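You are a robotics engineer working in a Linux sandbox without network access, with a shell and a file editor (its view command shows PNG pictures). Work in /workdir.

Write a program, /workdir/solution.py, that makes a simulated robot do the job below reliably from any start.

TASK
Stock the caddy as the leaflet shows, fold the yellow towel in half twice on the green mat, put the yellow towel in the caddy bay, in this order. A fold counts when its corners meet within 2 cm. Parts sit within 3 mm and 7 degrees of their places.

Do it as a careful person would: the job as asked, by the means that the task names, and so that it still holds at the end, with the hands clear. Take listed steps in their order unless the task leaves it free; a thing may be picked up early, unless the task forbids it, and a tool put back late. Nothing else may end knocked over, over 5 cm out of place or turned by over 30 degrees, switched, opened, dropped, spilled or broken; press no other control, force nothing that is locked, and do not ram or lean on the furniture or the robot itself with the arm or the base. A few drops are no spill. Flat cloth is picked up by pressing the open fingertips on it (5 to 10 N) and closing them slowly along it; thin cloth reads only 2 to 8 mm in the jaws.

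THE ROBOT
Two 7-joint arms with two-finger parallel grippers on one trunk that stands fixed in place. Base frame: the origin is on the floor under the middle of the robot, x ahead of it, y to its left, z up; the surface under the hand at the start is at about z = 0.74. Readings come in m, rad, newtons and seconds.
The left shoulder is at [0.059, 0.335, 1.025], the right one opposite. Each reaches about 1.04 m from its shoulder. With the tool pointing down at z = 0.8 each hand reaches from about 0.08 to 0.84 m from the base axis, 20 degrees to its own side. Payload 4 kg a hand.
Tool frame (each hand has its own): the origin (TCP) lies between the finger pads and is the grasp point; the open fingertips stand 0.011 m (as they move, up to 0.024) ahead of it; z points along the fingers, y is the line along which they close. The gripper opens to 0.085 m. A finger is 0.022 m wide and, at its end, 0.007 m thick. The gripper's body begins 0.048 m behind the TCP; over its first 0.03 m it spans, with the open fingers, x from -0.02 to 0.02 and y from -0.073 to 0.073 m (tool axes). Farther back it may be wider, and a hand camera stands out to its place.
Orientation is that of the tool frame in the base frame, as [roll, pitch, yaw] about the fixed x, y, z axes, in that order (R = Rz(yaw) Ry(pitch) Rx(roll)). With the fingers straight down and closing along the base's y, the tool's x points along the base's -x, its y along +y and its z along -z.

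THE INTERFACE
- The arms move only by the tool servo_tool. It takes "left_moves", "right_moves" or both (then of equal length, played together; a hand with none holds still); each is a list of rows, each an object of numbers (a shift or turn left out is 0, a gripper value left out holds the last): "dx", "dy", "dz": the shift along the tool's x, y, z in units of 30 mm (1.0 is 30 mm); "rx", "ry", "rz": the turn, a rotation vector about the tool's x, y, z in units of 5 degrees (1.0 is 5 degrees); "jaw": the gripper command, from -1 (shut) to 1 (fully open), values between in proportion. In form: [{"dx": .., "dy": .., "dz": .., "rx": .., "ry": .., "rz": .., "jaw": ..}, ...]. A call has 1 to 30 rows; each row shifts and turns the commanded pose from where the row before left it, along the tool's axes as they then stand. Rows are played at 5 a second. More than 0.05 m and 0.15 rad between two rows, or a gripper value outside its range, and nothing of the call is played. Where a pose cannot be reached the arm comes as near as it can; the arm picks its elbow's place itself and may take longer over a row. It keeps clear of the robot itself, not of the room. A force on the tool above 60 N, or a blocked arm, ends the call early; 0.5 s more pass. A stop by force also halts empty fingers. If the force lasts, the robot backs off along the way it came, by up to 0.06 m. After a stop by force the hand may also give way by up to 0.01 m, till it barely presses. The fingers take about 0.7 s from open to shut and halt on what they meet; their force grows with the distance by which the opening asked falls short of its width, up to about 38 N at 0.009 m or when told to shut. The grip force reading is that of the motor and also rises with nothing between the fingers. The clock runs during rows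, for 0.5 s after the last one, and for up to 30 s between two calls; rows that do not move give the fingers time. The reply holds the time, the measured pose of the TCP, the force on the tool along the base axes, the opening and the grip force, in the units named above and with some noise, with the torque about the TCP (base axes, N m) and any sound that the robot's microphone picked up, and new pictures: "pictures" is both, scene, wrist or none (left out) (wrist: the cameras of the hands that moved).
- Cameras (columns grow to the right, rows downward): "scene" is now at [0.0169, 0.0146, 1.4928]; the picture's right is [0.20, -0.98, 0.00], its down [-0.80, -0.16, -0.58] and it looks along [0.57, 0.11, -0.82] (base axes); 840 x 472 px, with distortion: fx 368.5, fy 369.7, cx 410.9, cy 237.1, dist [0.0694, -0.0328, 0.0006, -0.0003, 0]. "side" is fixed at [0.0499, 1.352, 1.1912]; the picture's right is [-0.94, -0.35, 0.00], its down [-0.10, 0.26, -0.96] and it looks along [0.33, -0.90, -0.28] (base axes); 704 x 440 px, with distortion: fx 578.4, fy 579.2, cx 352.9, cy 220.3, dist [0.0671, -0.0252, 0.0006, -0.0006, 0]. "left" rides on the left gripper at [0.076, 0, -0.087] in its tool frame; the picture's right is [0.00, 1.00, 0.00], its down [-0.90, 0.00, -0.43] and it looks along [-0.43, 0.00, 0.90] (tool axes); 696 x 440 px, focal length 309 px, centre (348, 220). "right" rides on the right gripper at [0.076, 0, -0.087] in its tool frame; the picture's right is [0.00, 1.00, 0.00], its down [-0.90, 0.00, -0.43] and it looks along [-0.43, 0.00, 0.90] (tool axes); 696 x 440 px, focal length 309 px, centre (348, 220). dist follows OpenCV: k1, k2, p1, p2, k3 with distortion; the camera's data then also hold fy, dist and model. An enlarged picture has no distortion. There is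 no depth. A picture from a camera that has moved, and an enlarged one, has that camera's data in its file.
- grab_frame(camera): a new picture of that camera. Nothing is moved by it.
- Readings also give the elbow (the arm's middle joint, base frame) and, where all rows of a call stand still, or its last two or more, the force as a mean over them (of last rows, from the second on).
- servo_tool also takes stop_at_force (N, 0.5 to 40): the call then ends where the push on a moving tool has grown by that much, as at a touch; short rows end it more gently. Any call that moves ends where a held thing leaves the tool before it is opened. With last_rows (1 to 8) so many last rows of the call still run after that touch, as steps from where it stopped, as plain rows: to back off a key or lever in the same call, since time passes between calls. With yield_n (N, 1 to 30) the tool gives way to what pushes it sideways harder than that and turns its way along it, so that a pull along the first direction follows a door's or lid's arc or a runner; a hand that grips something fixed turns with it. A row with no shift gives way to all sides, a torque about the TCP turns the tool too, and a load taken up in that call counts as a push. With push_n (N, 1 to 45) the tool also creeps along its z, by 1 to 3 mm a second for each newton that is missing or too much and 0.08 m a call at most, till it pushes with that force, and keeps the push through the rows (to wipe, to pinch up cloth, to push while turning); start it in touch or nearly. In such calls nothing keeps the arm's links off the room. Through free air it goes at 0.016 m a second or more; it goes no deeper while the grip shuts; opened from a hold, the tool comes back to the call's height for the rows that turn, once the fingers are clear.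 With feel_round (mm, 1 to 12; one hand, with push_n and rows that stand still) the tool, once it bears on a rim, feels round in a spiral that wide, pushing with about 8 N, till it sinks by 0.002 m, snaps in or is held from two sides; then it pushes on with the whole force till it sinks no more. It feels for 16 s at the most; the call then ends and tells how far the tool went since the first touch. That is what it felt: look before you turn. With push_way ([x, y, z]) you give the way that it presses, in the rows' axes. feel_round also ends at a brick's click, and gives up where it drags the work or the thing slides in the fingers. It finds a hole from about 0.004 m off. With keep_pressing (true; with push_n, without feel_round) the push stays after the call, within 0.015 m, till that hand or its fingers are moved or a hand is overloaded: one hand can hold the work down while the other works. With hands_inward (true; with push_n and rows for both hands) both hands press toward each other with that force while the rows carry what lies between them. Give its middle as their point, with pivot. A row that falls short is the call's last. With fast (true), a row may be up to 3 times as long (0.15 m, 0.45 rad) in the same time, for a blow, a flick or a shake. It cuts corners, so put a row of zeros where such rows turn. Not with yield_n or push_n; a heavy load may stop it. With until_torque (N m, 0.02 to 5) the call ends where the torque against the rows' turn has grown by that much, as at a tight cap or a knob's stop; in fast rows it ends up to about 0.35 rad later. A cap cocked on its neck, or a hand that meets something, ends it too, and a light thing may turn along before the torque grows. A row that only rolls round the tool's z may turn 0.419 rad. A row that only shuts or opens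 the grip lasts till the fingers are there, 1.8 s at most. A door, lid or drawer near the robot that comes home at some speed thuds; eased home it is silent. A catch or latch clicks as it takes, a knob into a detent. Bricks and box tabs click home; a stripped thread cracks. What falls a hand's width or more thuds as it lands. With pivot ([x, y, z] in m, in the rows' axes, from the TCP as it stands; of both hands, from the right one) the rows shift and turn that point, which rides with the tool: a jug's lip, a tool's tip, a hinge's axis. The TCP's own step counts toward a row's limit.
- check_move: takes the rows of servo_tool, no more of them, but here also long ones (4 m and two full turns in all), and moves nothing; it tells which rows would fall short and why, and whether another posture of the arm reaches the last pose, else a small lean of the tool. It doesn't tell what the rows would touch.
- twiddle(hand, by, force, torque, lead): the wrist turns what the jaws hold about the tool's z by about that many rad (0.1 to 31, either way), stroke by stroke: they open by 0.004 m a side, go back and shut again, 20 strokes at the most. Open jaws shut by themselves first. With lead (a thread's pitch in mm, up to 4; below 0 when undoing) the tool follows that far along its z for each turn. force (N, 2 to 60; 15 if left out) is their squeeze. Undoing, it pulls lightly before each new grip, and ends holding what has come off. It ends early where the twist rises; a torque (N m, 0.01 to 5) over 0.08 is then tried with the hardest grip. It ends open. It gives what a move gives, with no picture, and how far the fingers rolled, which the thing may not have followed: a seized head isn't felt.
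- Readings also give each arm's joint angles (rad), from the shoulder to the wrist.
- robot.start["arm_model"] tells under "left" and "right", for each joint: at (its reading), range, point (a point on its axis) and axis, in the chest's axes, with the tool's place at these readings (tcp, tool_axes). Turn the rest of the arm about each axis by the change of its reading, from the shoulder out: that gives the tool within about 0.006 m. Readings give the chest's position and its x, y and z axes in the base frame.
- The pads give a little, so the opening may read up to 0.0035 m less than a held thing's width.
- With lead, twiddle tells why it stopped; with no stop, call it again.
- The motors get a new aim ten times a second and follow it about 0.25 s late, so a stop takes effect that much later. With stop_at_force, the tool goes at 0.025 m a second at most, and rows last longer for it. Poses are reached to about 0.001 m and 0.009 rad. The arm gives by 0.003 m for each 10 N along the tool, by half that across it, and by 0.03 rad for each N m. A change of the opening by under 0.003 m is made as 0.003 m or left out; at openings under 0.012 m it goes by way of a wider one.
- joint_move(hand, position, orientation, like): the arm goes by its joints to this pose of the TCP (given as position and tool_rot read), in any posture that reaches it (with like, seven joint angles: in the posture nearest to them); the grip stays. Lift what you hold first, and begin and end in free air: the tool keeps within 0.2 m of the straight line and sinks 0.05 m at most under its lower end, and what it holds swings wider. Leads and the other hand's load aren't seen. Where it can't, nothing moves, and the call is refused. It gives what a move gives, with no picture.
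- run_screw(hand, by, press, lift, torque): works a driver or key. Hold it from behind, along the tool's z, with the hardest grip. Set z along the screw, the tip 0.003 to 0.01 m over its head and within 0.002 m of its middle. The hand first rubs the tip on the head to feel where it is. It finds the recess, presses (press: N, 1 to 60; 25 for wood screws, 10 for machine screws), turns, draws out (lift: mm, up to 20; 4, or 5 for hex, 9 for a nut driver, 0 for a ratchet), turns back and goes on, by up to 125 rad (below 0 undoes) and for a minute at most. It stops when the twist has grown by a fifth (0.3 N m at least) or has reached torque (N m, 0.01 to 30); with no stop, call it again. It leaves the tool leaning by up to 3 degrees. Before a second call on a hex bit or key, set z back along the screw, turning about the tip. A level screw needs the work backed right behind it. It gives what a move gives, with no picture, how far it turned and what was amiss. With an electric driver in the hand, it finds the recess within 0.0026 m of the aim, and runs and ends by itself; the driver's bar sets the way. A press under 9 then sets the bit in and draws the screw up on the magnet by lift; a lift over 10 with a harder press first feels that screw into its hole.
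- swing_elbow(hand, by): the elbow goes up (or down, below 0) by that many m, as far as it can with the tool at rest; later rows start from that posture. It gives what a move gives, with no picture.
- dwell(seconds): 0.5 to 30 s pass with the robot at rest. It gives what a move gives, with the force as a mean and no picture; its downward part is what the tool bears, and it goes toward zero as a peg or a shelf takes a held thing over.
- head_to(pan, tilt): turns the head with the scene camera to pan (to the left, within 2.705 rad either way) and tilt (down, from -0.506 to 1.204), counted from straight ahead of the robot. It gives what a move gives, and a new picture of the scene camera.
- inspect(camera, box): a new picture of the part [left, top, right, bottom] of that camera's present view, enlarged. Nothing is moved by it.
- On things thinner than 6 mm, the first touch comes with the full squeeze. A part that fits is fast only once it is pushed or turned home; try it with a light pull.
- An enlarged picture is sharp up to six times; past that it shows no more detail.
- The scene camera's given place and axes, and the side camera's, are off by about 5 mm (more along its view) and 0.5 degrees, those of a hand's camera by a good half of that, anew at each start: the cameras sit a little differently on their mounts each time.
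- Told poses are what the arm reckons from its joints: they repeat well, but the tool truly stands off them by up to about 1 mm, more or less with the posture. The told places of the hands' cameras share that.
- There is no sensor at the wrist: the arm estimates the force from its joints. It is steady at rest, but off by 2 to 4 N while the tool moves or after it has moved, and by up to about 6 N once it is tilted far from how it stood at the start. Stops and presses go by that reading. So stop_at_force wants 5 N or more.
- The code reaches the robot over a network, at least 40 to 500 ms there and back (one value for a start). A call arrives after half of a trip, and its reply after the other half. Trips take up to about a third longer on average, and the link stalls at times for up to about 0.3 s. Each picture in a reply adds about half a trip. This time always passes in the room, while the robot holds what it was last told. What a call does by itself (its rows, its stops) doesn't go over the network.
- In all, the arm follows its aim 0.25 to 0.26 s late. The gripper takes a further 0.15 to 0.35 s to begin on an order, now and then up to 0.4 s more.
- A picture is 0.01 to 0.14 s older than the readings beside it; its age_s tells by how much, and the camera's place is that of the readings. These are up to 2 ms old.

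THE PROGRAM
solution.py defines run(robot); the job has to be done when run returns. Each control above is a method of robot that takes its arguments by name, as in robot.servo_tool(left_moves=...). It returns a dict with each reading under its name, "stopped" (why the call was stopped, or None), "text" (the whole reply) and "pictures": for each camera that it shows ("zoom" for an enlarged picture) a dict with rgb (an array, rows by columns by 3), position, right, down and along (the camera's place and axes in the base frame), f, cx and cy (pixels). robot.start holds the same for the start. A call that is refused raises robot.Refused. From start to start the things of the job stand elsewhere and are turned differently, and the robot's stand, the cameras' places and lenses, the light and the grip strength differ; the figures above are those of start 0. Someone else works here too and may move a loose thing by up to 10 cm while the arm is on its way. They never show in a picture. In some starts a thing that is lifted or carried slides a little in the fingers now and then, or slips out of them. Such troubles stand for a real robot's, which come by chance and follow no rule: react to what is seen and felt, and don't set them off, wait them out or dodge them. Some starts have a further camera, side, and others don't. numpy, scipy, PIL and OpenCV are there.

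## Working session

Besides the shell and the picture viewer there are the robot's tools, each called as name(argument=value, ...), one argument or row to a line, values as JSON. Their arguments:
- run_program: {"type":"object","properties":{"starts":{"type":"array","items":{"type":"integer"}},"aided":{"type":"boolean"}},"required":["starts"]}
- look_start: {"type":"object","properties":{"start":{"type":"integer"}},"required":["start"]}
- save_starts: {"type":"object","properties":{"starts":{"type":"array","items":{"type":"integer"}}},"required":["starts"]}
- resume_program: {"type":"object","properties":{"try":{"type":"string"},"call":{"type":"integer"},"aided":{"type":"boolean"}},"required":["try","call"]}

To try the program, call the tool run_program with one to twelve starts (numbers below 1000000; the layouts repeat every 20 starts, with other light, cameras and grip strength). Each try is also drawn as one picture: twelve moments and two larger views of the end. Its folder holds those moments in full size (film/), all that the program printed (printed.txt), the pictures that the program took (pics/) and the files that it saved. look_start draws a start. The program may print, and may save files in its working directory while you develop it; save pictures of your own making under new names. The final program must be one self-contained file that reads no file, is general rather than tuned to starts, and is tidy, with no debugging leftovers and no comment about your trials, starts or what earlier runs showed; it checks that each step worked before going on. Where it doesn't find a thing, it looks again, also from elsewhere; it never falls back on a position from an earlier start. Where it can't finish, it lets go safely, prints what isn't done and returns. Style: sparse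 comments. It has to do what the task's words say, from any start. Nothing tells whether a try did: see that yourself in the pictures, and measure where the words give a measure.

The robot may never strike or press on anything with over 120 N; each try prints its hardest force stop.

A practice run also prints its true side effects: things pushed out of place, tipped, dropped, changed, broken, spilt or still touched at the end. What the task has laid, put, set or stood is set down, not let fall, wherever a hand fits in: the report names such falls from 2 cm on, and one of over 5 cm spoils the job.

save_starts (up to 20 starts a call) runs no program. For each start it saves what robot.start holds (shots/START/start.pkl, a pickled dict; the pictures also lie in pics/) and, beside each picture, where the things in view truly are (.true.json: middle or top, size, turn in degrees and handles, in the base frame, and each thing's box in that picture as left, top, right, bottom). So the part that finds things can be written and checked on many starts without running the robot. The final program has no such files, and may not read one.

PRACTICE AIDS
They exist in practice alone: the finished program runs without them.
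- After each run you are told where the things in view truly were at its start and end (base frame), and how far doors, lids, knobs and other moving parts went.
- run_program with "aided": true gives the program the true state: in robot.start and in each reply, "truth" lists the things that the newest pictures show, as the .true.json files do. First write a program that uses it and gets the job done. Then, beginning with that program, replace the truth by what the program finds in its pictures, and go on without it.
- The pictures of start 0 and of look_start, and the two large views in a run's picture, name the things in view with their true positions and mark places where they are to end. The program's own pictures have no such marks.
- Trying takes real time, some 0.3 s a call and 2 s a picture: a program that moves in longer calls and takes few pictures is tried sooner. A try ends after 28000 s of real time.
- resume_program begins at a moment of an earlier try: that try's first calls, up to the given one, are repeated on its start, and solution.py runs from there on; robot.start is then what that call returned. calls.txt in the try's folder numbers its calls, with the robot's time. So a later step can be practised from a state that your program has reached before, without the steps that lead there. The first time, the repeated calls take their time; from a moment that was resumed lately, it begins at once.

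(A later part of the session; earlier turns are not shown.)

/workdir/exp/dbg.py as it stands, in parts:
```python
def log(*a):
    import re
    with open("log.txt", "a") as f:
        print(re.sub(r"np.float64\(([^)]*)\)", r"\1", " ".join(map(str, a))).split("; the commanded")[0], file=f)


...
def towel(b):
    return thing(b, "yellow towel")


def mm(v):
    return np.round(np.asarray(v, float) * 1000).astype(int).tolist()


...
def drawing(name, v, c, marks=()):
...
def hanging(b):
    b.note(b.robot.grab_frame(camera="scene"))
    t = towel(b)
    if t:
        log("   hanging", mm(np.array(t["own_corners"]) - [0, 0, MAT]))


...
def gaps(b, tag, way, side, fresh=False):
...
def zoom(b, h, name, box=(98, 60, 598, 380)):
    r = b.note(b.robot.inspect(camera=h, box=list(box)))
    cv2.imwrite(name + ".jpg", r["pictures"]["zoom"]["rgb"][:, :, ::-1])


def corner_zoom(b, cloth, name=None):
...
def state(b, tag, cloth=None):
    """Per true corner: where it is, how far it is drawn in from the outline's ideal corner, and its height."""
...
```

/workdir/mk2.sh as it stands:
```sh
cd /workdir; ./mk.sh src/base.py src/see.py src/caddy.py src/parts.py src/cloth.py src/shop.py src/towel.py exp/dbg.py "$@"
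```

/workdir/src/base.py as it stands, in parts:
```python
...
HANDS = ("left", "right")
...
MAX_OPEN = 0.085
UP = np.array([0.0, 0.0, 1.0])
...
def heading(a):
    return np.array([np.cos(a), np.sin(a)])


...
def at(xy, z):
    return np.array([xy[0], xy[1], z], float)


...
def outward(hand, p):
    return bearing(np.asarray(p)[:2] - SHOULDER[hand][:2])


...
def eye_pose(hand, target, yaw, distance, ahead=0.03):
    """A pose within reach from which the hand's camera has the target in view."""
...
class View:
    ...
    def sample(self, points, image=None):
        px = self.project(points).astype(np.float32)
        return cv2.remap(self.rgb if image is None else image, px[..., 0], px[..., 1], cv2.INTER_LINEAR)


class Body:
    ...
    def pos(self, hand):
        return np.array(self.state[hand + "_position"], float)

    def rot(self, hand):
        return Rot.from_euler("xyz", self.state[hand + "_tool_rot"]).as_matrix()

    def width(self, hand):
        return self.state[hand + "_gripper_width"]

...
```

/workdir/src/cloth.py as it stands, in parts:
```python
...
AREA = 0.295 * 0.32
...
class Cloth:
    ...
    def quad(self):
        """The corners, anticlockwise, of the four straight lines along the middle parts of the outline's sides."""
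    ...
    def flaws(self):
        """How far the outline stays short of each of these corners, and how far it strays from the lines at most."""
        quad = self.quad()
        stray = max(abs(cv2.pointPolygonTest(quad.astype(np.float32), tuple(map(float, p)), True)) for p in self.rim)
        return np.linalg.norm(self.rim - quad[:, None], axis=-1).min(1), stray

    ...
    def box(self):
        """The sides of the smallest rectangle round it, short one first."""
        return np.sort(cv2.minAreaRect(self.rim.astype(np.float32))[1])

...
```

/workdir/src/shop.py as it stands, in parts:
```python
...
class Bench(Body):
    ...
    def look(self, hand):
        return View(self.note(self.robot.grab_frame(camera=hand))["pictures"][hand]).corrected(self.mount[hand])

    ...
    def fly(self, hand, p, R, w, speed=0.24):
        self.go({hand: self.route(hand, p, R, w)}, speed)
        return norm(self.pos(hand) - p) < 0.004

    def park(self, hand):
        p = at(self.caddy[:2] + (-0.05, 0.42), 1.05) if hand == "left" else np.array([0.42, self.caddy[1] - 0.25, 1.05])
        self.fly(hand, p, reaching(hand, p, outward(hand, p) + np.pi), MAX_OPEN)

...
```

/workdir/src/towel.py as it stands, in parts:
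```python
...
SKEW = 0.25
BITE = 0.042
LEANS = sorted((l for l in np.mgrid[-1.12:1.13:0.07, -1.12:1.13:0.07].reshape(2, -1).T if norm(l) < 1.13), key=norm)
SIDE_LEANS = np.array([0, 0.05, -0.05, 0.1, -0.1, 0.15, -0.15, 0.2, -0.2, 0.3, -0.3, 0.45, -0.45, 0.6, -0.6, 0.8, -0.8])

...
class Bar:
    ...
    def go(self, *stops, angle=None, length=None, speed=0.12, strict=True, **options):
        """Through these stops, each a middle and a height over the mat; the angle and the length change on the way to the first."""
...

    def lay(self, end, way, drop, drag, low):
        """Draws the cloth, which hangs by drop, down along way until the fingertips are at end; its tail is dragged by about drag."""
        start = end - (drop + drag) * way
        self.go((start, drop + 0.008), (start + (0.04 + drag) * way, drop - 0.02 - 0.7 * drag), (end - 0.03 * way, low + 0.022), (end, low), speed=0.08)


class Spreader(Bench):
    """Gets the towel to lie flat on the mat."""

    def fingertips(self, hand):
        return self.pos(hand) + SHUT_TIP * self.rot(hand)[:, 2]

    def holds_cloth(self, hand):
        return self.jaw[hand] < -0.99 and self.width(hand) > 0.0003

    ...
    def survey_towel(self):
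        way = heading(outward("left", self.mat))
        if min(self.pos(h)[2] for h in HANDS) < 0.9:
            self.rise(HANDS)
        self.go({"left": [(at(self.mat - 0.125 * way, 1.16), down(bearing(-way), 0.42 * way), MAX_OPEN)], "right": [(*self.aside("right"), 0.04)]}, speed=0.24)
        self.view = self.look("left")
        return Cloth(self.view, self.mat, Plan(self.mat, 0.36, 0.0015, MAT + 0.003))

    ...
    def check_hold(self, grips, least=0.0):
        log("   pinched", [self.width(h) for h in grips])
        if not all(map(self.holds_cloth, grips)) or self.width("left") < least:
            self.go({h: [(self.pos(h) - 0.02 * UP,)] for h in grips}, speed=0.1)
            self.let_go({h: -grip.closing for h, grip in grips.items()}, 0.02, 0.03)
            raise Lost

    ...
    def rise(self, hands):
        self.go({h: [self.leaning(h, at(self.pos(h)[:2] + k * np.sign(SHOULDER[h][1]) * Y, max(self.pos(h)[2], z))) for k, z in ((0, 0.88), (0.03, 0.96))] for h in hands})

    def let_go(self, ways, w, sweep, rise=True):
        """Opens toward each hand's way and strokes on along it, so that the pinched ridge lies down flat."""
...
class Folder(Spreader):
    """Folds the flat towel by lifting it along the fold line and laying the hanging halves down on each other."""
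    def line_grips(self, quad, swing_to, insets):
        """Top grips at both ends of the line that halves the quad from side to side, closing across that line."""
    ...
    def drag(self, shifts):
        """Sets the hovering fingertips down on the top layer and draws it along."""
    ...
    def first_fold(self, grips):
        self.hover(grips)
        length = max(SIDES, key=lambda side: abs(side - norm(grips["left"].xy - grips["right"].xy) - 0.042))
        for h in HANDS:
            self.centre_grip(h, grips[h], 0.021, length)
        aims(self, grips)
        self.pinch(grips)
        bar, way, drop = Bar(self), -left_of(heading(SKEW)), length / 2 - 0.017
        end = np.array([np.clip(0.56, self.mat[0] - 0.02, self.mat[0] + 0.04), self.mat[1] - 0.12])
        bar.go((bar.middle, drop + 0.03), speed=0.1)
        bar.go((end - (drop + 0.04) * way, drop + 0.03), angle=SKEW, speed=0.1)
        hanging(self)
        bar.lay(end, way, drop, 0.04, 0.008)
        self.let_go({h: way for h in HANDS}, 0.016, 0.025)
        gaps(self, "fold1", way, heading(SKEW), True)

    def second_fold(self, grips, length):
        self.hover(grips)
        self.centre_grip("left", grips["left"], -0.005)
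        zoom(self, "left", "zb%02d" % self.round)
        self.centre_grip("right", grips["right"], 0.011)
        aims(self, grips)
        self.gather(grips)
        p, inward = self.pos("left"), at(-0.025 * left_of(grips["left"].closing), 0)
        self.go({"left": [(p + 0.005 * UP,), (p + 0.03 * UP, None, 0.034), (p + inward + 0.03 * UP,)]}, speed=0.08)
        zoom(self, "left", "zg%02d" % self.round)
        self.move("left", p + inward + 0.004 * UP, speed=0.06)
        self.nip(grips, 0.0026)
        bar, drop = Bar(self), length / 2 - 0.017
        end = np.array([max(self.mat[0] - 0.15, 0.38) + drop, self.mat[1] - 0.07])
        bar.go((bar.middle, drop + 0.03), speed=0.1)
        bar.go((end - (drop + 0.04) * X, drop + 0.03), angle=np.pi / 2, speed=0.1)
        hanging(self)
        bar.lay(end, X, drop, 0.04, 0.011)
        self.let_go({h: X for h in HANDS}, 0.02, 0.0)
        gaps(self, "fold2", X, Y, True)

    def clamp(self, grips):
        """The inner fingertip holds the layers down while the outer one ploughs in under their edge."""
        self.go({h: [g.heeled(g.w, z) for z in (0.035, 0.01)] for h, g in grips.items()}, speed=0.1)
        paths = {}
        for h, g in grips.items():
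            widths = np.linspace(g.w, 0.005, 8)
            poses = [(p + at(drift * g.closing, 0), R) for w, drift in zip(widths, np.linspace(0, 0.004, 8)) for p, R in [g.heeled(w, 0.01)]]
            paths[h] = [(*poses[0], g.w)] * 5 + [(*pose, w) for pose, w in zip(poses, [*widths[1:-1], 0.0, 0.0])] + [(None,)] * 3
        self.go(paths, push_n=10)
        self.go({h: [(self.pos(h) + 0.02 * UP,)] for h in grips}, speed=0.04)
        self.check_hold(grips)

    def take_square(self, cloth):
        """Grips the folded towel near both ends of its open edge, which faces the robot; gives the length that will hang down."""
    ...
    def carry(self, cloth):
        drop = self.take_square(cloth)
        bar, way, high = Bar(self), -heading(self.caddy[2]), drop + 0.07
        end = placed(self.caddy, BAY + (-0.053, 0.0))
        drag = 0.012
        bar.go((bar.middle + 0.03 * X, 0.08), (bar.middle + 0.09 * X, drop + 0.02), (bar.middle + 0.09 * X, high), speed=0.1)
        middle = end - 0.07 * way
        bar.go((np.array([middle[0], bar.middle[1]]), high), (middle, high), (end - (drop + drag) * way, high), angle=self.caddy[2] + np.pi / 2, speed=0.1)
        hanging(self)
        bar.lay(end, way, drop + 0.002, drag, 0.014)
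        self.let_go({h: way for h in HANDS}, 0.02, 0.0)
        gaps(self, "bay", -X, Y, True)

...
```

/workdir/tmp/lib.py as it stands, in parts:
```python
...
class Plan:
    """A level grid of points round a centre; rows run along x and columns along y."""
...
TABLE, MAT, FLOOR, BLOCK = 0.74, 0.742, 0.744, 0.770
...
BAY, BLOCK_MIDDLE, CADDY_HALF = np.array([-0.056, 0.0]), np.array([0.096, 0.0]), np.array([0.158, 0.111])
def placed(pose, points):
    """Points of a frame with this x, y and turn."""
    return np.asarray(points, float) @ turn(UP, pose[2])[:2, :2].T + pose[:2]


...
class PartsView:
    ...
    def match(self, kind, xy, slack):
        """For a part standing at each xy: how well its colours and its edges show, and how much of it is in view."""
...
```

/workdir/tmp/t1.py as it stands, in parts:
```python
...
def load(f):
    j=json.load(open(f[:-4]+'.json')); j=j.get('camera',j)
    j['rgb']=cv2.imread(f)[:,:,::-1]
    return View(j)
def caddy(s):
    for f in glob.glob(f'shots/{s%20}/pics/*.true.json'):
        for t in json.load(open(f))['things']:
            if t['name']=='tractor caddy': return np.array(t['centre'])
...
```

```bash
cd /workdir && python3 - <<'EOF'
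import cv2, numpy as np
items = [(10,r) for r in range(3,9)] + [(3,r) for r in (5,6,7,9,10,11)] + [(9,r) for r in (4,5,7,8,9,10)] + [(6,r) for r in (2,3,8,9,10,11)] + [(2,r) for r in (2,3,4,5,7,8)]
ims=[]
for s,r in items:
    im=cv2.imread('runs/065_start%d/it%02d.jpg'%(s,r))[20:-20,20:-20].copy()
    cv2.putText(im,'%d:%d'%(s,r),(3,16),0,0.6,(255,255,255),2); ims.append(im)
cv2.imwrite('tmp/m.png', np.vstack([np.hstack(ims[i:i+6]) for i in range(0,len(ims),6)]))
EOF
```

```text
(no output)
```

View /workdir/tmp/m.png

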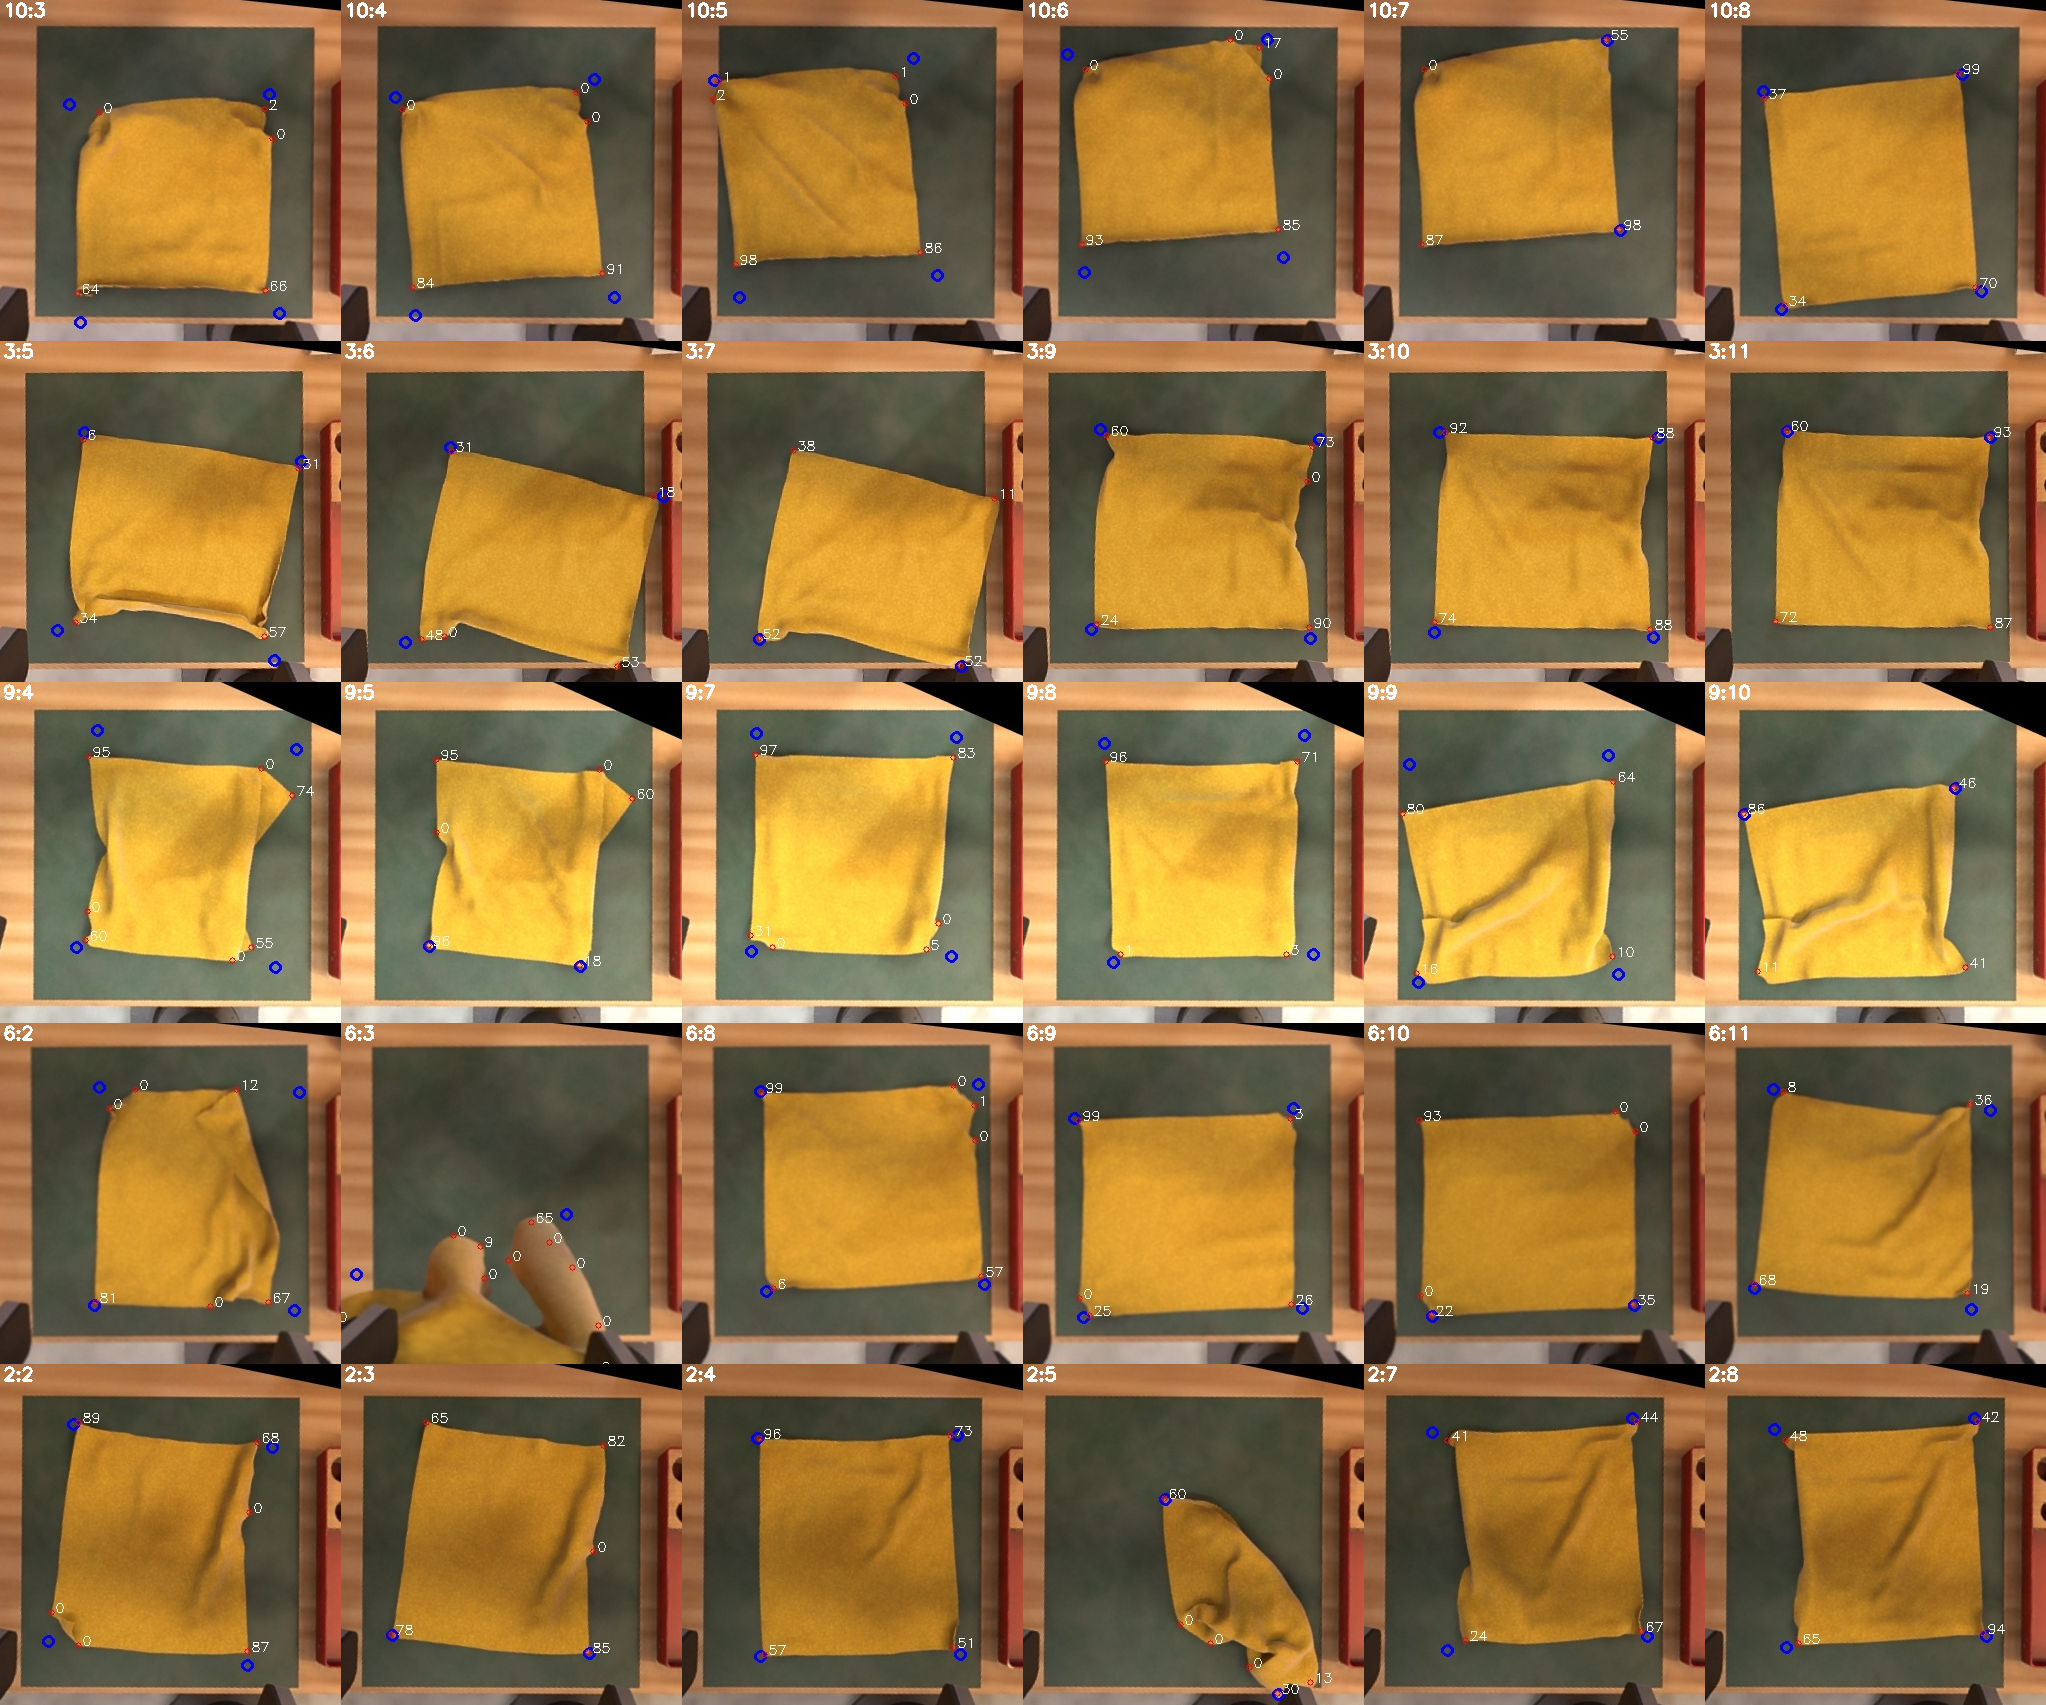

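```bash
cd /workdir && python3 - <<'EOF'
import cv2, numpy as np, glob
ims=[]
for run,s,r in [('065',5,5),('065',10,9),('065',7,5),('055',6,3),('055',10,5),('055',7,5)]:
    for k in ('zb','zg'):
        im=cv2.imread('runs/%s_start%d/%s%02d.jpg'%(run,s,k,r)); im=cv2.resize(im,(500,320))
        cv2.putText(im,'%s %d %s'%(run,s,k),(3,16),0,0.6,(255,255,255),2); ims.append(im)
cv2.imwrite('tmp/m.png', np.vstack([np.hstack(ims[i:i+4]) for i in range(0,len(ims),4)]))
EOF
for s in 5 7 10 11 4 9 2 8; do echo "# $s"; grep -E "^===" runs/065_start$s/log.txt | awk '{printf "%s:%s:%s ", $2,$3,$7}'; echo; done; head -70 runs/065_start5/calls.txt | tail -32 | cut -c1-120
```

```text
# 5
0:33.7:0.27 1:60.5:0.40 2:97.0:0.72 3:131.2:1.03 4:145.0:1.03 5:179.3:0.53 6:211.6:0.47 7:250.0:0.31 
# 7
0:34.1:0.30 1:64.3:0.46 2:85.4:0.46 3:126.8:0.99 4:160.2:1.01 5:199.2:0.54 6:227.9:0.50 7:264.7:0.32 
# 10
0:32.5:0.23 1:60.0:0.48 2:94.6:0.65 3:133.2:0.86 4:177.3:0.87 5:191.3:0.84 6:214.7:0.89 7:237.8:0.90 8:273.6:1.03 9:310.0:0.54 10:338.3:0.48 11:383.5:0.29 
# 11
0:31.1:0.27 1:58.7:0.36 2:88.2:0.42 3:125.0:0.61 4:164.9:0.93 5:185.2:0.93 6:218.5:1.00 7:250.2:0.53 8:281.0:0.50 9:317.7:0.33 
# 4
0:33.0:0.22 1:61.9:0.29 2:104.3:0.54 3:130.7:0.53 4:154.8:0.53 5:176.5:0.53 6:216.5:0.98 7:238.6:0.98 8:272.4:1.00 9:304.1:1.01 10:338.6:0.53 11:365.7:0.47 12:405.9:0.58 13:445.1:0.94 14:478.7:1.02 15:510.4:0.54 
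# 9
0:34.1:0.28 1:61.6:0.34 2:100.2:0.35 3:133.5:0.50 4:168.7:0.78 5:211.1:0.77 6:246.5:0.77 7:280.7:0.89 8:325.1:0.87 9:358.7:0.86 10:372.1:0.87 11:404.4:1.01 12:435.7:0.99 13:469.4:0.52 14:500.3:0.46 15:536.4:0.29 
# 2
0:33.0:0.20 1:62.6:0.48 2:100.6:0.97 3:133.3:0.98 4:165.2:1.02 5:178.4:0.43 6:215.2:0.57 7:248.9:0.92 8:279.6:0.94 9:292.8:0.94 10:306.4:0.95 11:339.2:1.02 12:371.7:0.53 13:399.6:0.48 14:434.9:0.30 
# 8
0:35.8:0.26 1:67.1:0.34 2:109.2:0.86 3:123.8:0.88 4:148.2:0.87 5:161.9:0.91 6:200.2:0.99 7:233.8:1.00 8:250.2:1.00 9:276.7:1.02 10:312.4:1.00 11:348.5:0.55 12:380.8:0.46 13:429.7:0.61 14:472.3:1.03 15:486.3:1.04 
39 80.2 s servo_tool
40 81.0 s servo_tool
41 82.1 s servo_tool
42 87.4 s servo_tool
43 88.8 s servo_tool
44 91.3 s servo_tool
45 93.1 s servo_tool
46 97.0 s servo_tool
47 97.1 s grab_frame
48 100.8 s servo_tool
49 100.9 s grab_frame
50 101.1 s grab_frame
51 102.9 s servo_tool
52 106.0 s servo_tool
53 108.8 s servo_tool
54 112.3 s servo_tool
55 113.1 s servo_tool
56 117.6 s servo_tool
57 122.8 s servo_tool
58 124.3 s servo_tool
59 126.5 s servo_tool
60 128.2 s servo_tool
61 131.2 s servo_tool
62 131.4 s grab_frame
63 134.8 s servo_tool
64 136.0 s servo_tool
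65 139.4 s servo_tool
66 140.7 s servo_tool
67 142.3 s servo_tool
68 145.0 s servo_tool
69 145.1 s grab_frame
70 150.7 s servo_tool
```

View /workdir/tmp/m.png

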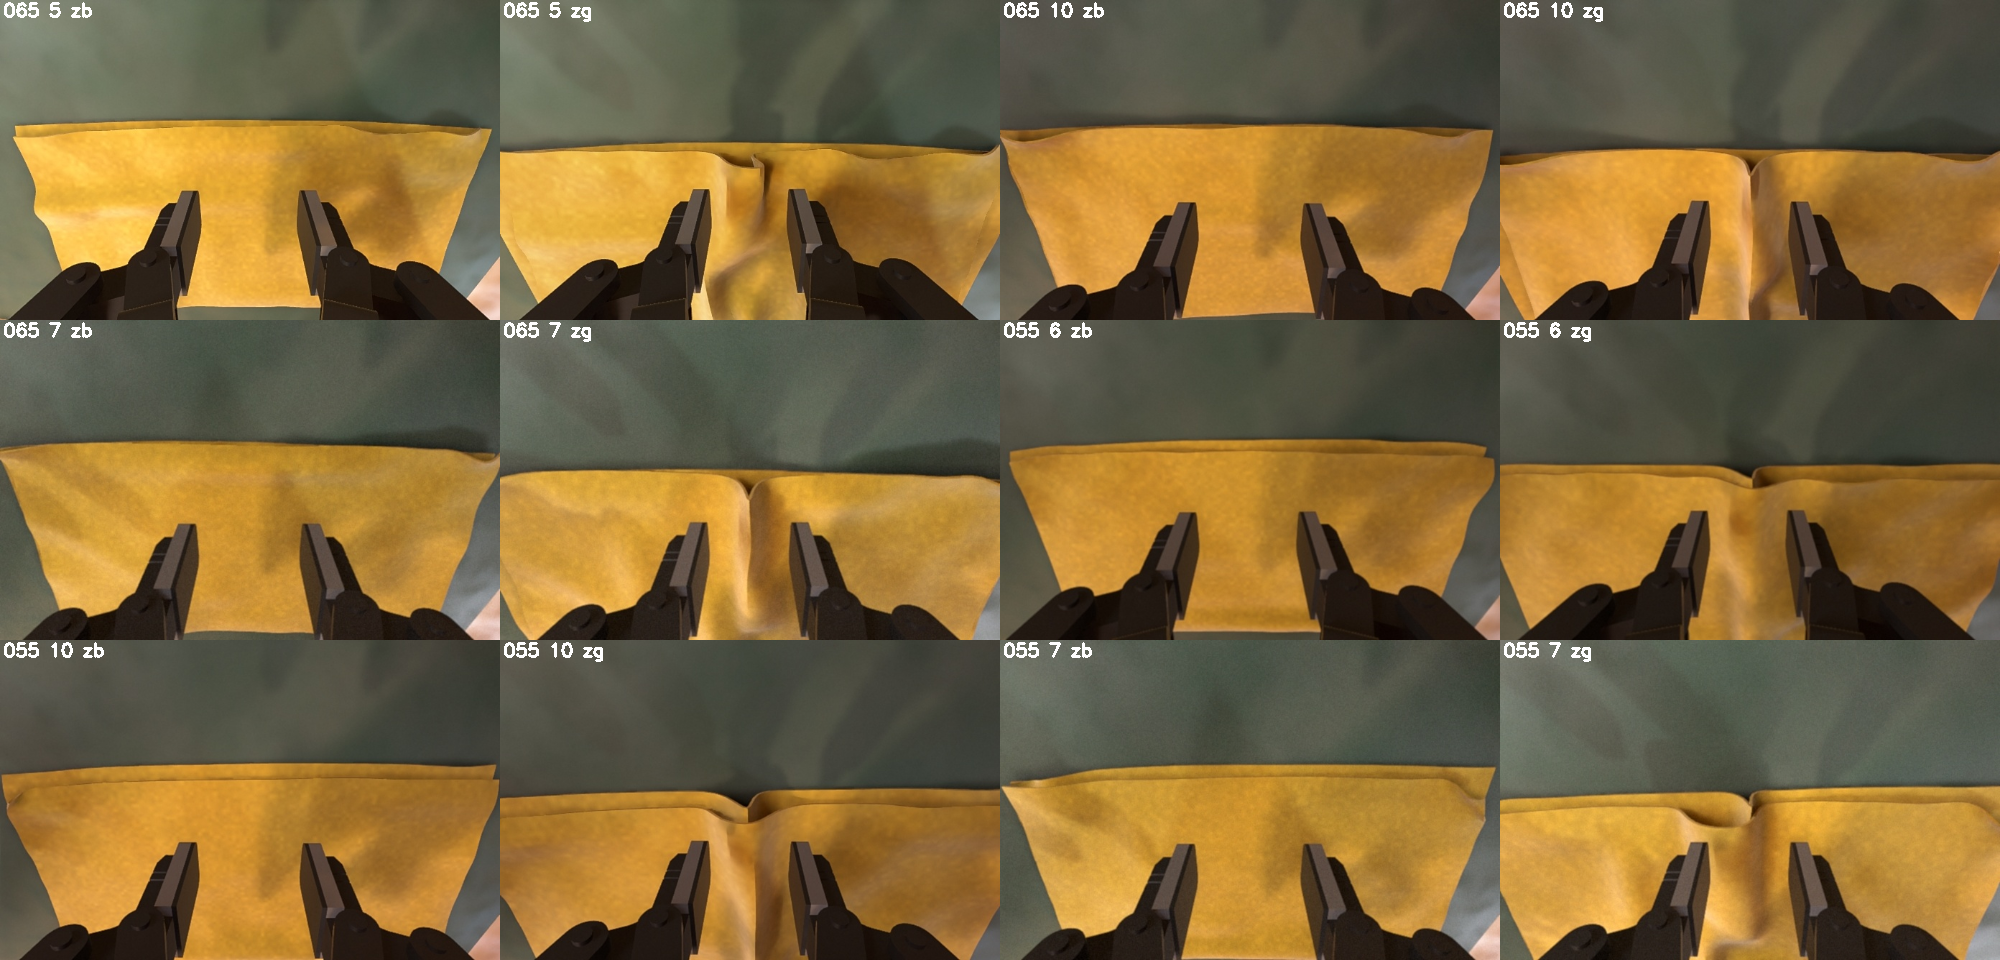

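```bash
cd /workdir && cat > pts.py <<'EOF'
# pts.py RUN start:round ...  -> adds resume points (the call before the survey picture of that round) to exp/points.json
import sys, json, os, re
path = 'exp/points.json'
P = json.load(open(path)) if os.path.exists(path) else {}
run = sys.argv[1]
for t in sys.argv[2:]:
    s, r = t.split(':')
    d = 'runs/%s_start%s' % (run, s)
    L = open(d + '/log.txt').read().split('\n')
    cal = eval([l for l in L if l.startswith('cal')][0][4:].replace('] [', '], ['))
    clock = float([l for l in L if l.startswith('=== %s ' % r)][0].split()[2])
    calls = [(int(l.split()[0]), float(l.split()[1])) for l in open(d + '/calls.txt') if re.match(r'\d+ [\d.]+ s', l)]
    n, c = min(calls, key=lambda c: abs(c[1] - clock - 0.1))
    P['%s_start%s:%d' % (run, s, n)] = [c, cal]
    print('%s_start%s' % (run, s), n, c)
json.dump(P, open(path, 'w'))
EOF
cat > mk4.sh <<'EOF'
#!/bin/sh
# mk4.sh exp.py "dict"
{ echo; echo; echo "POINTS = $(cat exp/points.json)"; echo "V = dict($2)"; cat exp/res2.py "$1"; } > tmp/_x.py && ./mk2.sh tmp/_x.py
EOF
chmod +x mk4.sh
cat > exp/res2.py <<'EOF'


def resumed(robot):
    b = Folder(robot)
    key = min(POINTS, key=lambda k: abs(POINTS[k][0] - robot.start["clock"]))
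    m, c, mat = POINTS[key][1]
    b.key = key
    b.mount, b.caddy, b.mat = {h: np.array(x) for h, x in zip(HANDS, m)}, np.array(c), np.array(mat)
    log("cal", m, c, mat)
    log("from", key)
    b.stocked = list(range(8))
    b.dice, b.let_go_at, b.round, b.laid, b.ironed = np.random.default_rng(0), [], 0, X, []
    for h in HANDS:
        if b.width(h) < 0.012:
            b.jaw[h] = -1.0
    return b


def status(b, folds):
    cloth = b.survey_towel()
    short, stray = cloth.flaws()
    t = towel(b)
    log("===", b.round, b.state["clock"], "folds", folds, "area %.2f" % (cloth.area / AREA), "box", mm(cloth.box()), "short", mm(np.minimum(short, 1)), "stray", mm(stray), t["lies_open"], mm(t["own_corners"]))
    drawing("it%02d" % b.round, b.view, cloth)
    b.round += 1
    return cloth


def bay_picture(b):
    bay = at(placed(b.caddy, BAY), FLOOR)
    b.park("right")
    b.fly("left", *eye_pose("left", bay, outward("left", bay) + np.pi, 0.2, 0.0), MAX_OPEN)
    cv2.imwrite("it99.jpg", b.look("left").sample(Plan(bay, 0.19, 0.001, 0.75).points)[::-1, ::-1, ::-1])
    gaps(b, "end", X, Y)
EOF
cat > exp/s1.py <<'EOF'


def run(robot):
    b = resumed(robot)
    cloth = status(b, 0)
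    state(b, "", cloth)
    b.first_fold(b.line_grips(cloth.quad(), SKEW, (0.021, 0.021)))
    cloth = status(b, 1)
    b.second_fold(b.line_grips(cloth.quad(), np.pi / 2, (0.02, 0.011)), cloth.box()[1])
    cloth = status(b, 2)
    corner_zoom(b, cloth)
    b.carry(cloth)
    bay_picture(b)
EOF
python3 pts.py 065 5:4 7:4 10:8 11:6 4:9 9:12 2:11 8:15 4:14 0:4 8:10
python3 - <<'EOF'
s = open('/workdir/src/towel.py').read()
s = s.replace("BITE = 0.042\n", "BITE = 0.042\nROLL = 0.011\n")
s = s.replace('''        self.let_go({h: way for h in HANDS}, 0.016, 0.025)
        gaps(self, "fold1", way, heading(SKEW), True)
''', '''        spots = {h: (self.pos(h) - at(0.025 * way, 0), self.rot(h)) for h in HANDS}
        self.let_go({h: way for h in HANDS}, 0.016, 0.025, False)
        gaps(self, "fold1", way, heading(SKEW), True)
        self.go({h: [(p + 0.04 * UP, R), (p,)] for h, (p, R) in spots.items()}, speed=0.1)
        self.drag({h: ROLL * way for h in HANDS})
        self.rise(HANDS)
        gaps(self, "rolled", way, heading(SKEW), True)
''')
a, b = s.index("    def lay(self"), s.index("class Spreader")
s = s[:a] + '''    def lay(self, end, way, drop, graze, low, angle):
        """Draws the cloth, which hangs by drop, down along way until the fingertips are at end; first its tail skims along for graze."""
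        start = end - (drop - 0.02 + graze) * way
        self.go((start, drop + 0.03), angle=angle, speed=0.1)
        hanging(self.job)
        self.go((start, drop + 0.006), (start + graze * way, drop - 0.022), (end - 0.03 * way, low + 0.022), (end, low), speed=0.08)


''' + s[b:]
s = s.replace('''        bar.go((end - (drop + 0.04) * way, drop + 0.03), angle=SKEW, speed=0.1)
        hanging(self)
        bar.lay(end, way, drop, 0.04, 0.008)
''', '''        bar.lay(end, way, drop, 0.16, 0.008, SKEW)
''')
s = s.replace('''        bar.go((end - (drop + 0.04) * X, drop + 0.03), angle=np.pi / 2, speed=0.1)
        hanging(self)
        bar.lay(end, X, drop, 0.04, 0.011)
''', '''        bar.lay(end, X, drop, 0.14, 0.011, np.pi / 2)
''')
s = s.replace('''        end = np.array([max(self.mat[0] - 0.15, 0.38) + drop, self.mat[1] - 0.07])''', '''        end = np.array([max(self.mat[0] - 0.08, 0.43) + drop, self.mat[1] - 0.07])''')
s = s.replace('''        bar.go((np.array([middle[0], bar.middle[1]]), high), (middle, high), (end - (drop + drag) * way, high), angle=self.caddy[2] + np.pi / 2, speed=0.1)
        hanging(self)
        bar.lay(end, way, drop + 0.002, drag, 0.014)
''', '''        bar.go((np.array([middle[0], bar.middle[1]]), high), (middle, high), (end - (drop + drag) * way, high), angle=self.caddy[2] + np.pi / 2, speed=0.1)
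        bar.lay(end, way, drop + 0.002, 0.02 + drag, 0.014, self.caddy[2] + np.pi / 2)
''')
s = s.replace('''        self.go({h: [(self.pos(h) + 0.02 * UP,)] for h in grips}, speed=0.04)
        self.check_hold(grips)
''', '''        self.go({h: [(self.pos(h) + 0.02 * UP,)] for h in grips}, speed=0.04)
        zoom(self, "left", "zc%02d" % self.round)
        self.check_hold(grips)
''')
open('/workdir/src/towel.py', 'w').write(s)
EOF
./mk4.sh exp/s1.py
```

```text
065_start5 69 145.1
065_start7 74 160.2
065_start10 129 273.6
065_start11 101 218.6
065_start4 144 304.2
065_start9 207 435.9
065_start2 163 339.3
065_start8 213 486.4
065_start4 226 478.8
065_start0 74 174.2
065_start8 138 312.4
```

resume_program(
  try="065_start5",
  call=69,
  aided=true,
)

```text
start 5: the program ran to its end; ended at 269 s after 62 calls; force stops 0; side effects: none; picture: runs/066_start5/film.png
truly, at the start (base frame, m): mix oil bottle middle [0.64, -0.379, 0.789], turned -80.0 degrees; mix oil bottle middle [0.653, -0.511, 0.789], turned 44.0 degrees; fuel stabilizer bottle middle [0.559, -0.399, 0.796], turned 6.0 degrees; grease jar middle [0.352, -0.54, 0.769], turned -150.0 degrees; plug socket middle [0.421, -0.457, 0.771], turned 124.0 degrees; long spark plug middle [0.36, -0.382, 0.787], turned 0.0 degrees; long spark plug middle [0.36, -0.43, 0.787], turned 0.0 degrees; tire gauge middle [0.36, -0.478, 0.808], turned 0.0 degrees; yellow towel middle [0.468, 0.172, 0.764], its own corners [[0.45, 0.198, 0.743], [0.419, 0.077, 0.778], [0.403, 0.109, 0.769], [0.565, 0.206, 0.743]], 26% lying open; green mat top [0.5, 0.135, 0.742], turned -90.0 degrees; caddy bay top [0.419, -0.21, 0.744], turned -90.0 degrees; tractor caddy middle [0.475, -0.21, 0.757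], turned -90.0 degrees
truly, at the end (base frame, m): mix oil bottle middle [0.64, -0.379, 0.789], turned -80.0 degrees; mix oil bottle middle [0.653, -0.511, 0.789], turned 44.0 degrees; fuel stabilizer bottle middle [0.559, -0.399, 0.796], turned 6.0 degrees; grease jar middle [0.352, -0.54, 0.769], turned -150.0 degrees; plug socket middle [0.421, -0.457, 0.771], turned 124.0 degrees; long spark plug middle [0.36, -0.382, 0.787], turned 0.0 degrees; long spark plug middle [0.36, -0.43, 0.787], turned 0.0 degrees; tire gauge middle [0.36, -0.478, 0.808], turned 0.0 degrees; yellow towel middle [0.415, -0.22, 0.757], its own corners [[0.327, -0.159, 0.745], [0.393, -0.245, 0.745], [0.393, -0.276, 0.745], [0.339, -0.128, 0.745]], 25% lying open; green mat top [0.5, 0.135, 0.742], turned -90.0 degrees; caddy bay top [0.419, -0.21, 0.744], turned -90.0 degrees; tractor caddy middle [0.475, -0.21, 0.757], turned -90.0 degrees; leaflet middle [0.844, -0.212, 0.873], turned -91.0 degrees
```

resume_program(
  try="065_start7",
  call=74,
  aided=true,
)

```text
start 7: the program ran to its end; ended at 288 s after 62 calls; force stops 0; side effects: none; picture: runs/067_start7/film.png
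truly, at the start (base frame, m): mix oil bottle middle [0.442, -0.335, 0.789], turned -63.0 degrees; mix oil bottle middle [0.577, -0.186, 0.789], turned -117.0 degrees; fuel stabilizer bottle middle [0.526, -0.339, 0.796], turned -91.0 degrees; grease jar middle [0.51, -0.231, 0.769], turned -170.0 degrees; plug socket middle [0.308, -0.17, 0.771], turned 0.0 degrees; long spark plug middle [0.36, -0.182, 0.787], turned 0.0 degrees; long spark plug middle [0.36, -0.23, 0.787], turned 0.0 degrees; tire gauge middle [0.36, -0.278, 0.808], turned 0.0 degrees; yellow towel middle [0.529, 0.277, 0.76], its own corners [[0.533, 0.291, 0.743], [0.453, 0.226, 0.746], [0.455, 0.21, 0.757], [0.662, 0.313, 0.744]], 28% lying open; green mat top [0.5, 0.335, 0.742], turned -90.0 degrees; caddy bay top [0.419, -0.01, 0.744], turned -90.0 degrees; tractor caddy middle [0.475, -0.01, 0.757], turned -90.0 degrees; leaflet middle [0.828, -0.079, 0.873], turned -98.0 degrees
truly, at the end (base frame, m): mix oil bottle middle [0.442, -0.335, 0.789], turned -63.0 degrees; mix oil bottle middle [0.577, -0.186, 0.789], turned -117.0 degrees; fuel stabilizer bottle middle [0.526, -0.339, 0.796], turned -91.0 degrees; grease jar middle [0.51, -0.231, 0.769], turned -170.0 degrees; plug socket middle [0.308, -0.17, 0.771], turned 0.0 degrees; long spark plug middle [0.36, -0.182, 0.787], turned 0.0 degrees; long spark plug middle [0.36, -0.23, 0.787], turned 0.0 degrees; tire gauge middle [0.36, -0.278, 0.808], turned 0.0 degrees; yellow towel middle [0.428, 0.016, 0.761], its own corners [[0.396, 0.127, 0.743], [0.467, -0.107, 0.762], [0.339, 0.055, 0.757], [0.398, 0.131, 0.76]], 33% lying open; green mat top [0.5, 0.335, 0.742], turned -90.0 degrees; caddy bay top [0.419, -0.01, 0.744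], turned -90.0 degrees; tractor caddy middle [0.475, -0.01, 0.757], turned -90.0 degrees; leaflet middle [0.828, -0.079, 0.873], turned -98.0 degrees
```

```bash
cd /workdir; ls -d runs/06[6-9]*; for d in runs/06[67]_*; do ls -l --time-style=full-iso $d/log.txt $d/solution.py | cut -c30-; cut -c1-170 $d/log.txt; done
```

```text
runs/066_start5
runs/067_start7
3 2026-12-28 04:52:50.425736374 +0000 runs/066_start5/log.txt
7 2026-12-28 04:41:16.376505347 +0000 runs/066_start5/solution.py
cal [[0.00065, 0.00082, -0.00441, -0.00102, 0.00061, 0.00021], [0.00024, 0.00306, 0.00093, -0.00098, 0.00025, 9e-05]] [0.4752, -0.2095, 0.0008] [0.5032, 0.1345]
from 065_start5:69
=== 0 146.1 folds 0 area 1.03 box [300, 331] short [6, 5, 2, 2] stray 4 0.97 [[318, -22, 743], [320, 271, 743], [641, 272, 754], [636, -23, 756]]
  *  1.03 [300, 331] stray 4 nr0 r3 z1 s5 | fr3 r12 z14 s2 | fl2 r4 z12 s2 | nl1 r2 z1 s6
   centre left moved [4, 1] edge 329
   centre right moved [-1, 1] edge 330
   aims {'left': [(-170, -271), (-166, 22), (155, 22), (148, -273)], 'right': [(-164, -20), (-161, 273), (160, 273), (154, -22)]} [(-1.57, 0.0), (-1.57, 0.0)]
   down [2.1, 1.7] [5.5, 4.1] [0.0, 0.0]
   pinched [0.0029, 0.0023]
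   hanging [[320, 267, 40], [604, 322, 25], [620, 318, 30], [337, 228, 35]]
   gaps fold1 [((2, 1), [-1, -21, 1]), ((0, 3), [-29, 13, 0])]
   dragged [(3.1, 3.7), (5.0, 2.5)]
   gaps rolled [((2, 1), [8, -18, 2]), ((3, 0), [27, -9, 1])]
=== 1 187.8 folds 1 area 0.55 box [178, 311] short [6, 16, 1, 3] stray 12 0.52 [[360, 77, 744], [632, 182, 745], [647, 194, 743], [362, 105, 743]]
   centre left moved [0, -25] edge 306
   centre right moved [-2, 7] edge 298
   aims {'left': [(-155, -34), (137, -20), (155, -14), (-144, -8)], 'right': [(-153, 125), (138, 138), (156, 144), (-142, 150)]} [(-1.25, 0.0), (1.89, 0.1)]
   down [1.9, 2.2] [8.0, 4.8] [0.0, 0.1]
   pinched [0.0029, 0.002]
   hanging [[297, 103, 22], [319, 142, 58], [315, 142, 26], [316, 131, 25]]
   gaps fold2 max 53 [(3, [0, 0, 1]), (2, [7, 7, 1]), (1, [34, 6, 4]), (0, [-9, -25, 5])]
=== 2 231.0 folds 2 area 0.30 box [172, 182] short [11, 18, 4, 4] stray 13 0.27 [[425, 116, 747], [468, 147, 746], [441, 148, 743], [434, 141, 743]]
   toe moved [1, -3]
   toe moved [-1, 9]
   pinched [0.0023, 0.0029]
   hanging [[492, -165, 164], [435, -254, 10], [448, -288, 52], [503, -127, 157]]
   gaps bay [((0, 3), [-12, 31, 0]), ((1, 2), [0, -31, 0])]
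   gaps end [((0, 3), [12, 31, 0]), ((1, 2), [0, -31, 0])]
6 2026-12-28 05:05:47.617164010 +0000 runs/067_start7/log.txt
7 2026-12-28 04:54:50.841741453 +0000 runs/067_start7/solution.py
cal [[0.00047, -0.00307, 0.00279, 0.00025, -4e-05, -7e-05], [-0.00021, 0.00065, 0.00094, 0.0, -0.0003, -0.0001]] [0.4749, -0.0097, -0.0009] [0.5029, 0.3423]
from 065_start7:74
=== 0 161.2 folds 0 area 1.01 box [296, 338] short [1, 6, 2, 8] stray 12 0.96 [[619, 498, 743], [648, 210, 743], [329, 191, 755], [300, 476, 745]]
  *  1.01 [296, 338] stray 12 nr2 r12 z13 s2 | fr1 r10 z1 s8 | fl0 r6 z1 s1 | nl3 r3 z3 s6
   centre left moved [-1, 0] edge 323
   centre right moved [-12, 1] edge 331
   aims {'left': [(159, 11), (150, -278), (-169, -256), (-161, 31)], 'right': [(170, 261), (162, -29), (-157, -6), (-149, 280)]} [(-1.44, 0.0), (-1.44, -0.05)]
   down [1.8, 2.1] [6.0, 5.3] [0.0, -0.05]
   pinched [0.0023, 0.0021]
   hanging [[610, 524, 25], [329, 450, 37], [322, 480, 40], [606, 546, 26]]
   gaps fold1 [((0, 3), [0, 0, 4]), ((1, 2), [-1, 3, 7])]
   dragged [(3.1, 2.8), (3.2, 3.6)]
   gaps rolled [((0, 3), [8, 1, 4]), ((1, 2), [6, 5, 7])]
=== 1 204.1 folds 1 area 0.54 box [172, 307] short [8, 9, 1, 1] stray 6 0.51 [[647, 401, 743], [360, 322, 747], [366, 317, 754], [650, 393, 747]]
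   centre left moved [-1, -26] edge 301
   centre right moved [-3, 5] edge 299
   aims {'left': [(146, -11), (-152, -11), (-148, -18), (146, -20)], 'right': [(147, 144), (-151, 144), (-146, 138), (148, 136)]} [(-1.3, 0.0), (1.84, 0.2)]
   down [1.8, 3.8] [4.3, 5.6] [0.0, 0.2]
   pinched [0.0053, 0.0021]
   hanging [[304, 343, 27], [291, 348, 29], [278, 341, 36], [321, 339, 34]]
   gaps fold2 max 17 [(3, [0, 0, 1]), (0, [-3, 0, 3]), (1, [-6, 10, 8]), (2, [-5, 8, 15])]
=== 2 246.4 folds 2 area 0.29 box [161, 179] short [6, 15, 7, 3] stray 11 0.26 [[441, 345, 745], [438, 355, 750], [439, 353, 757], [444, 345, 743]]
   toe moved [0, -1]
   toe moved [-2, 4]
   pinched [0.0097, 0.0028]
   hanging [[395, 127, 1], [516, -104, 6], [499, 70, 176], [400, 126, 16]]
   gaps bay [((0, 3), [-2, 4, 17]), ((2, 1), [-128, -162, 5])]
   gaps end [((0, 3), [2, 4, 17]), ((2, 1), [128, -162, 5])]
```

```bash
cd /workdir && python3 - <<'EOF'
import cv2, numpy as np, glob
ims=[]
for d in ('066_start5','067_start7'):
    for k in ('it01','zb02','zg02','it02','cz03','zc03'):
        im=cv2.imread('runs/%s/%s.jpg'%(d,k)); im=cv2.resize(im,(640,420)) if k[0]!='i' else cv2.copyMakeBorder(cv2.resize(im,(420,420)),0,0,110,110,0)
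        cv2.putText(im,'%s %s'%(d,k),(3,16),0,0.6,(255,255,255),2); ims.append(im)
cv2.imwrite('tmp/m.png', np.vstack([np.hstack(ims[i:i+3]) for i in range(0,len(ims),3)]))
EOF
```

```text
(no output)
```

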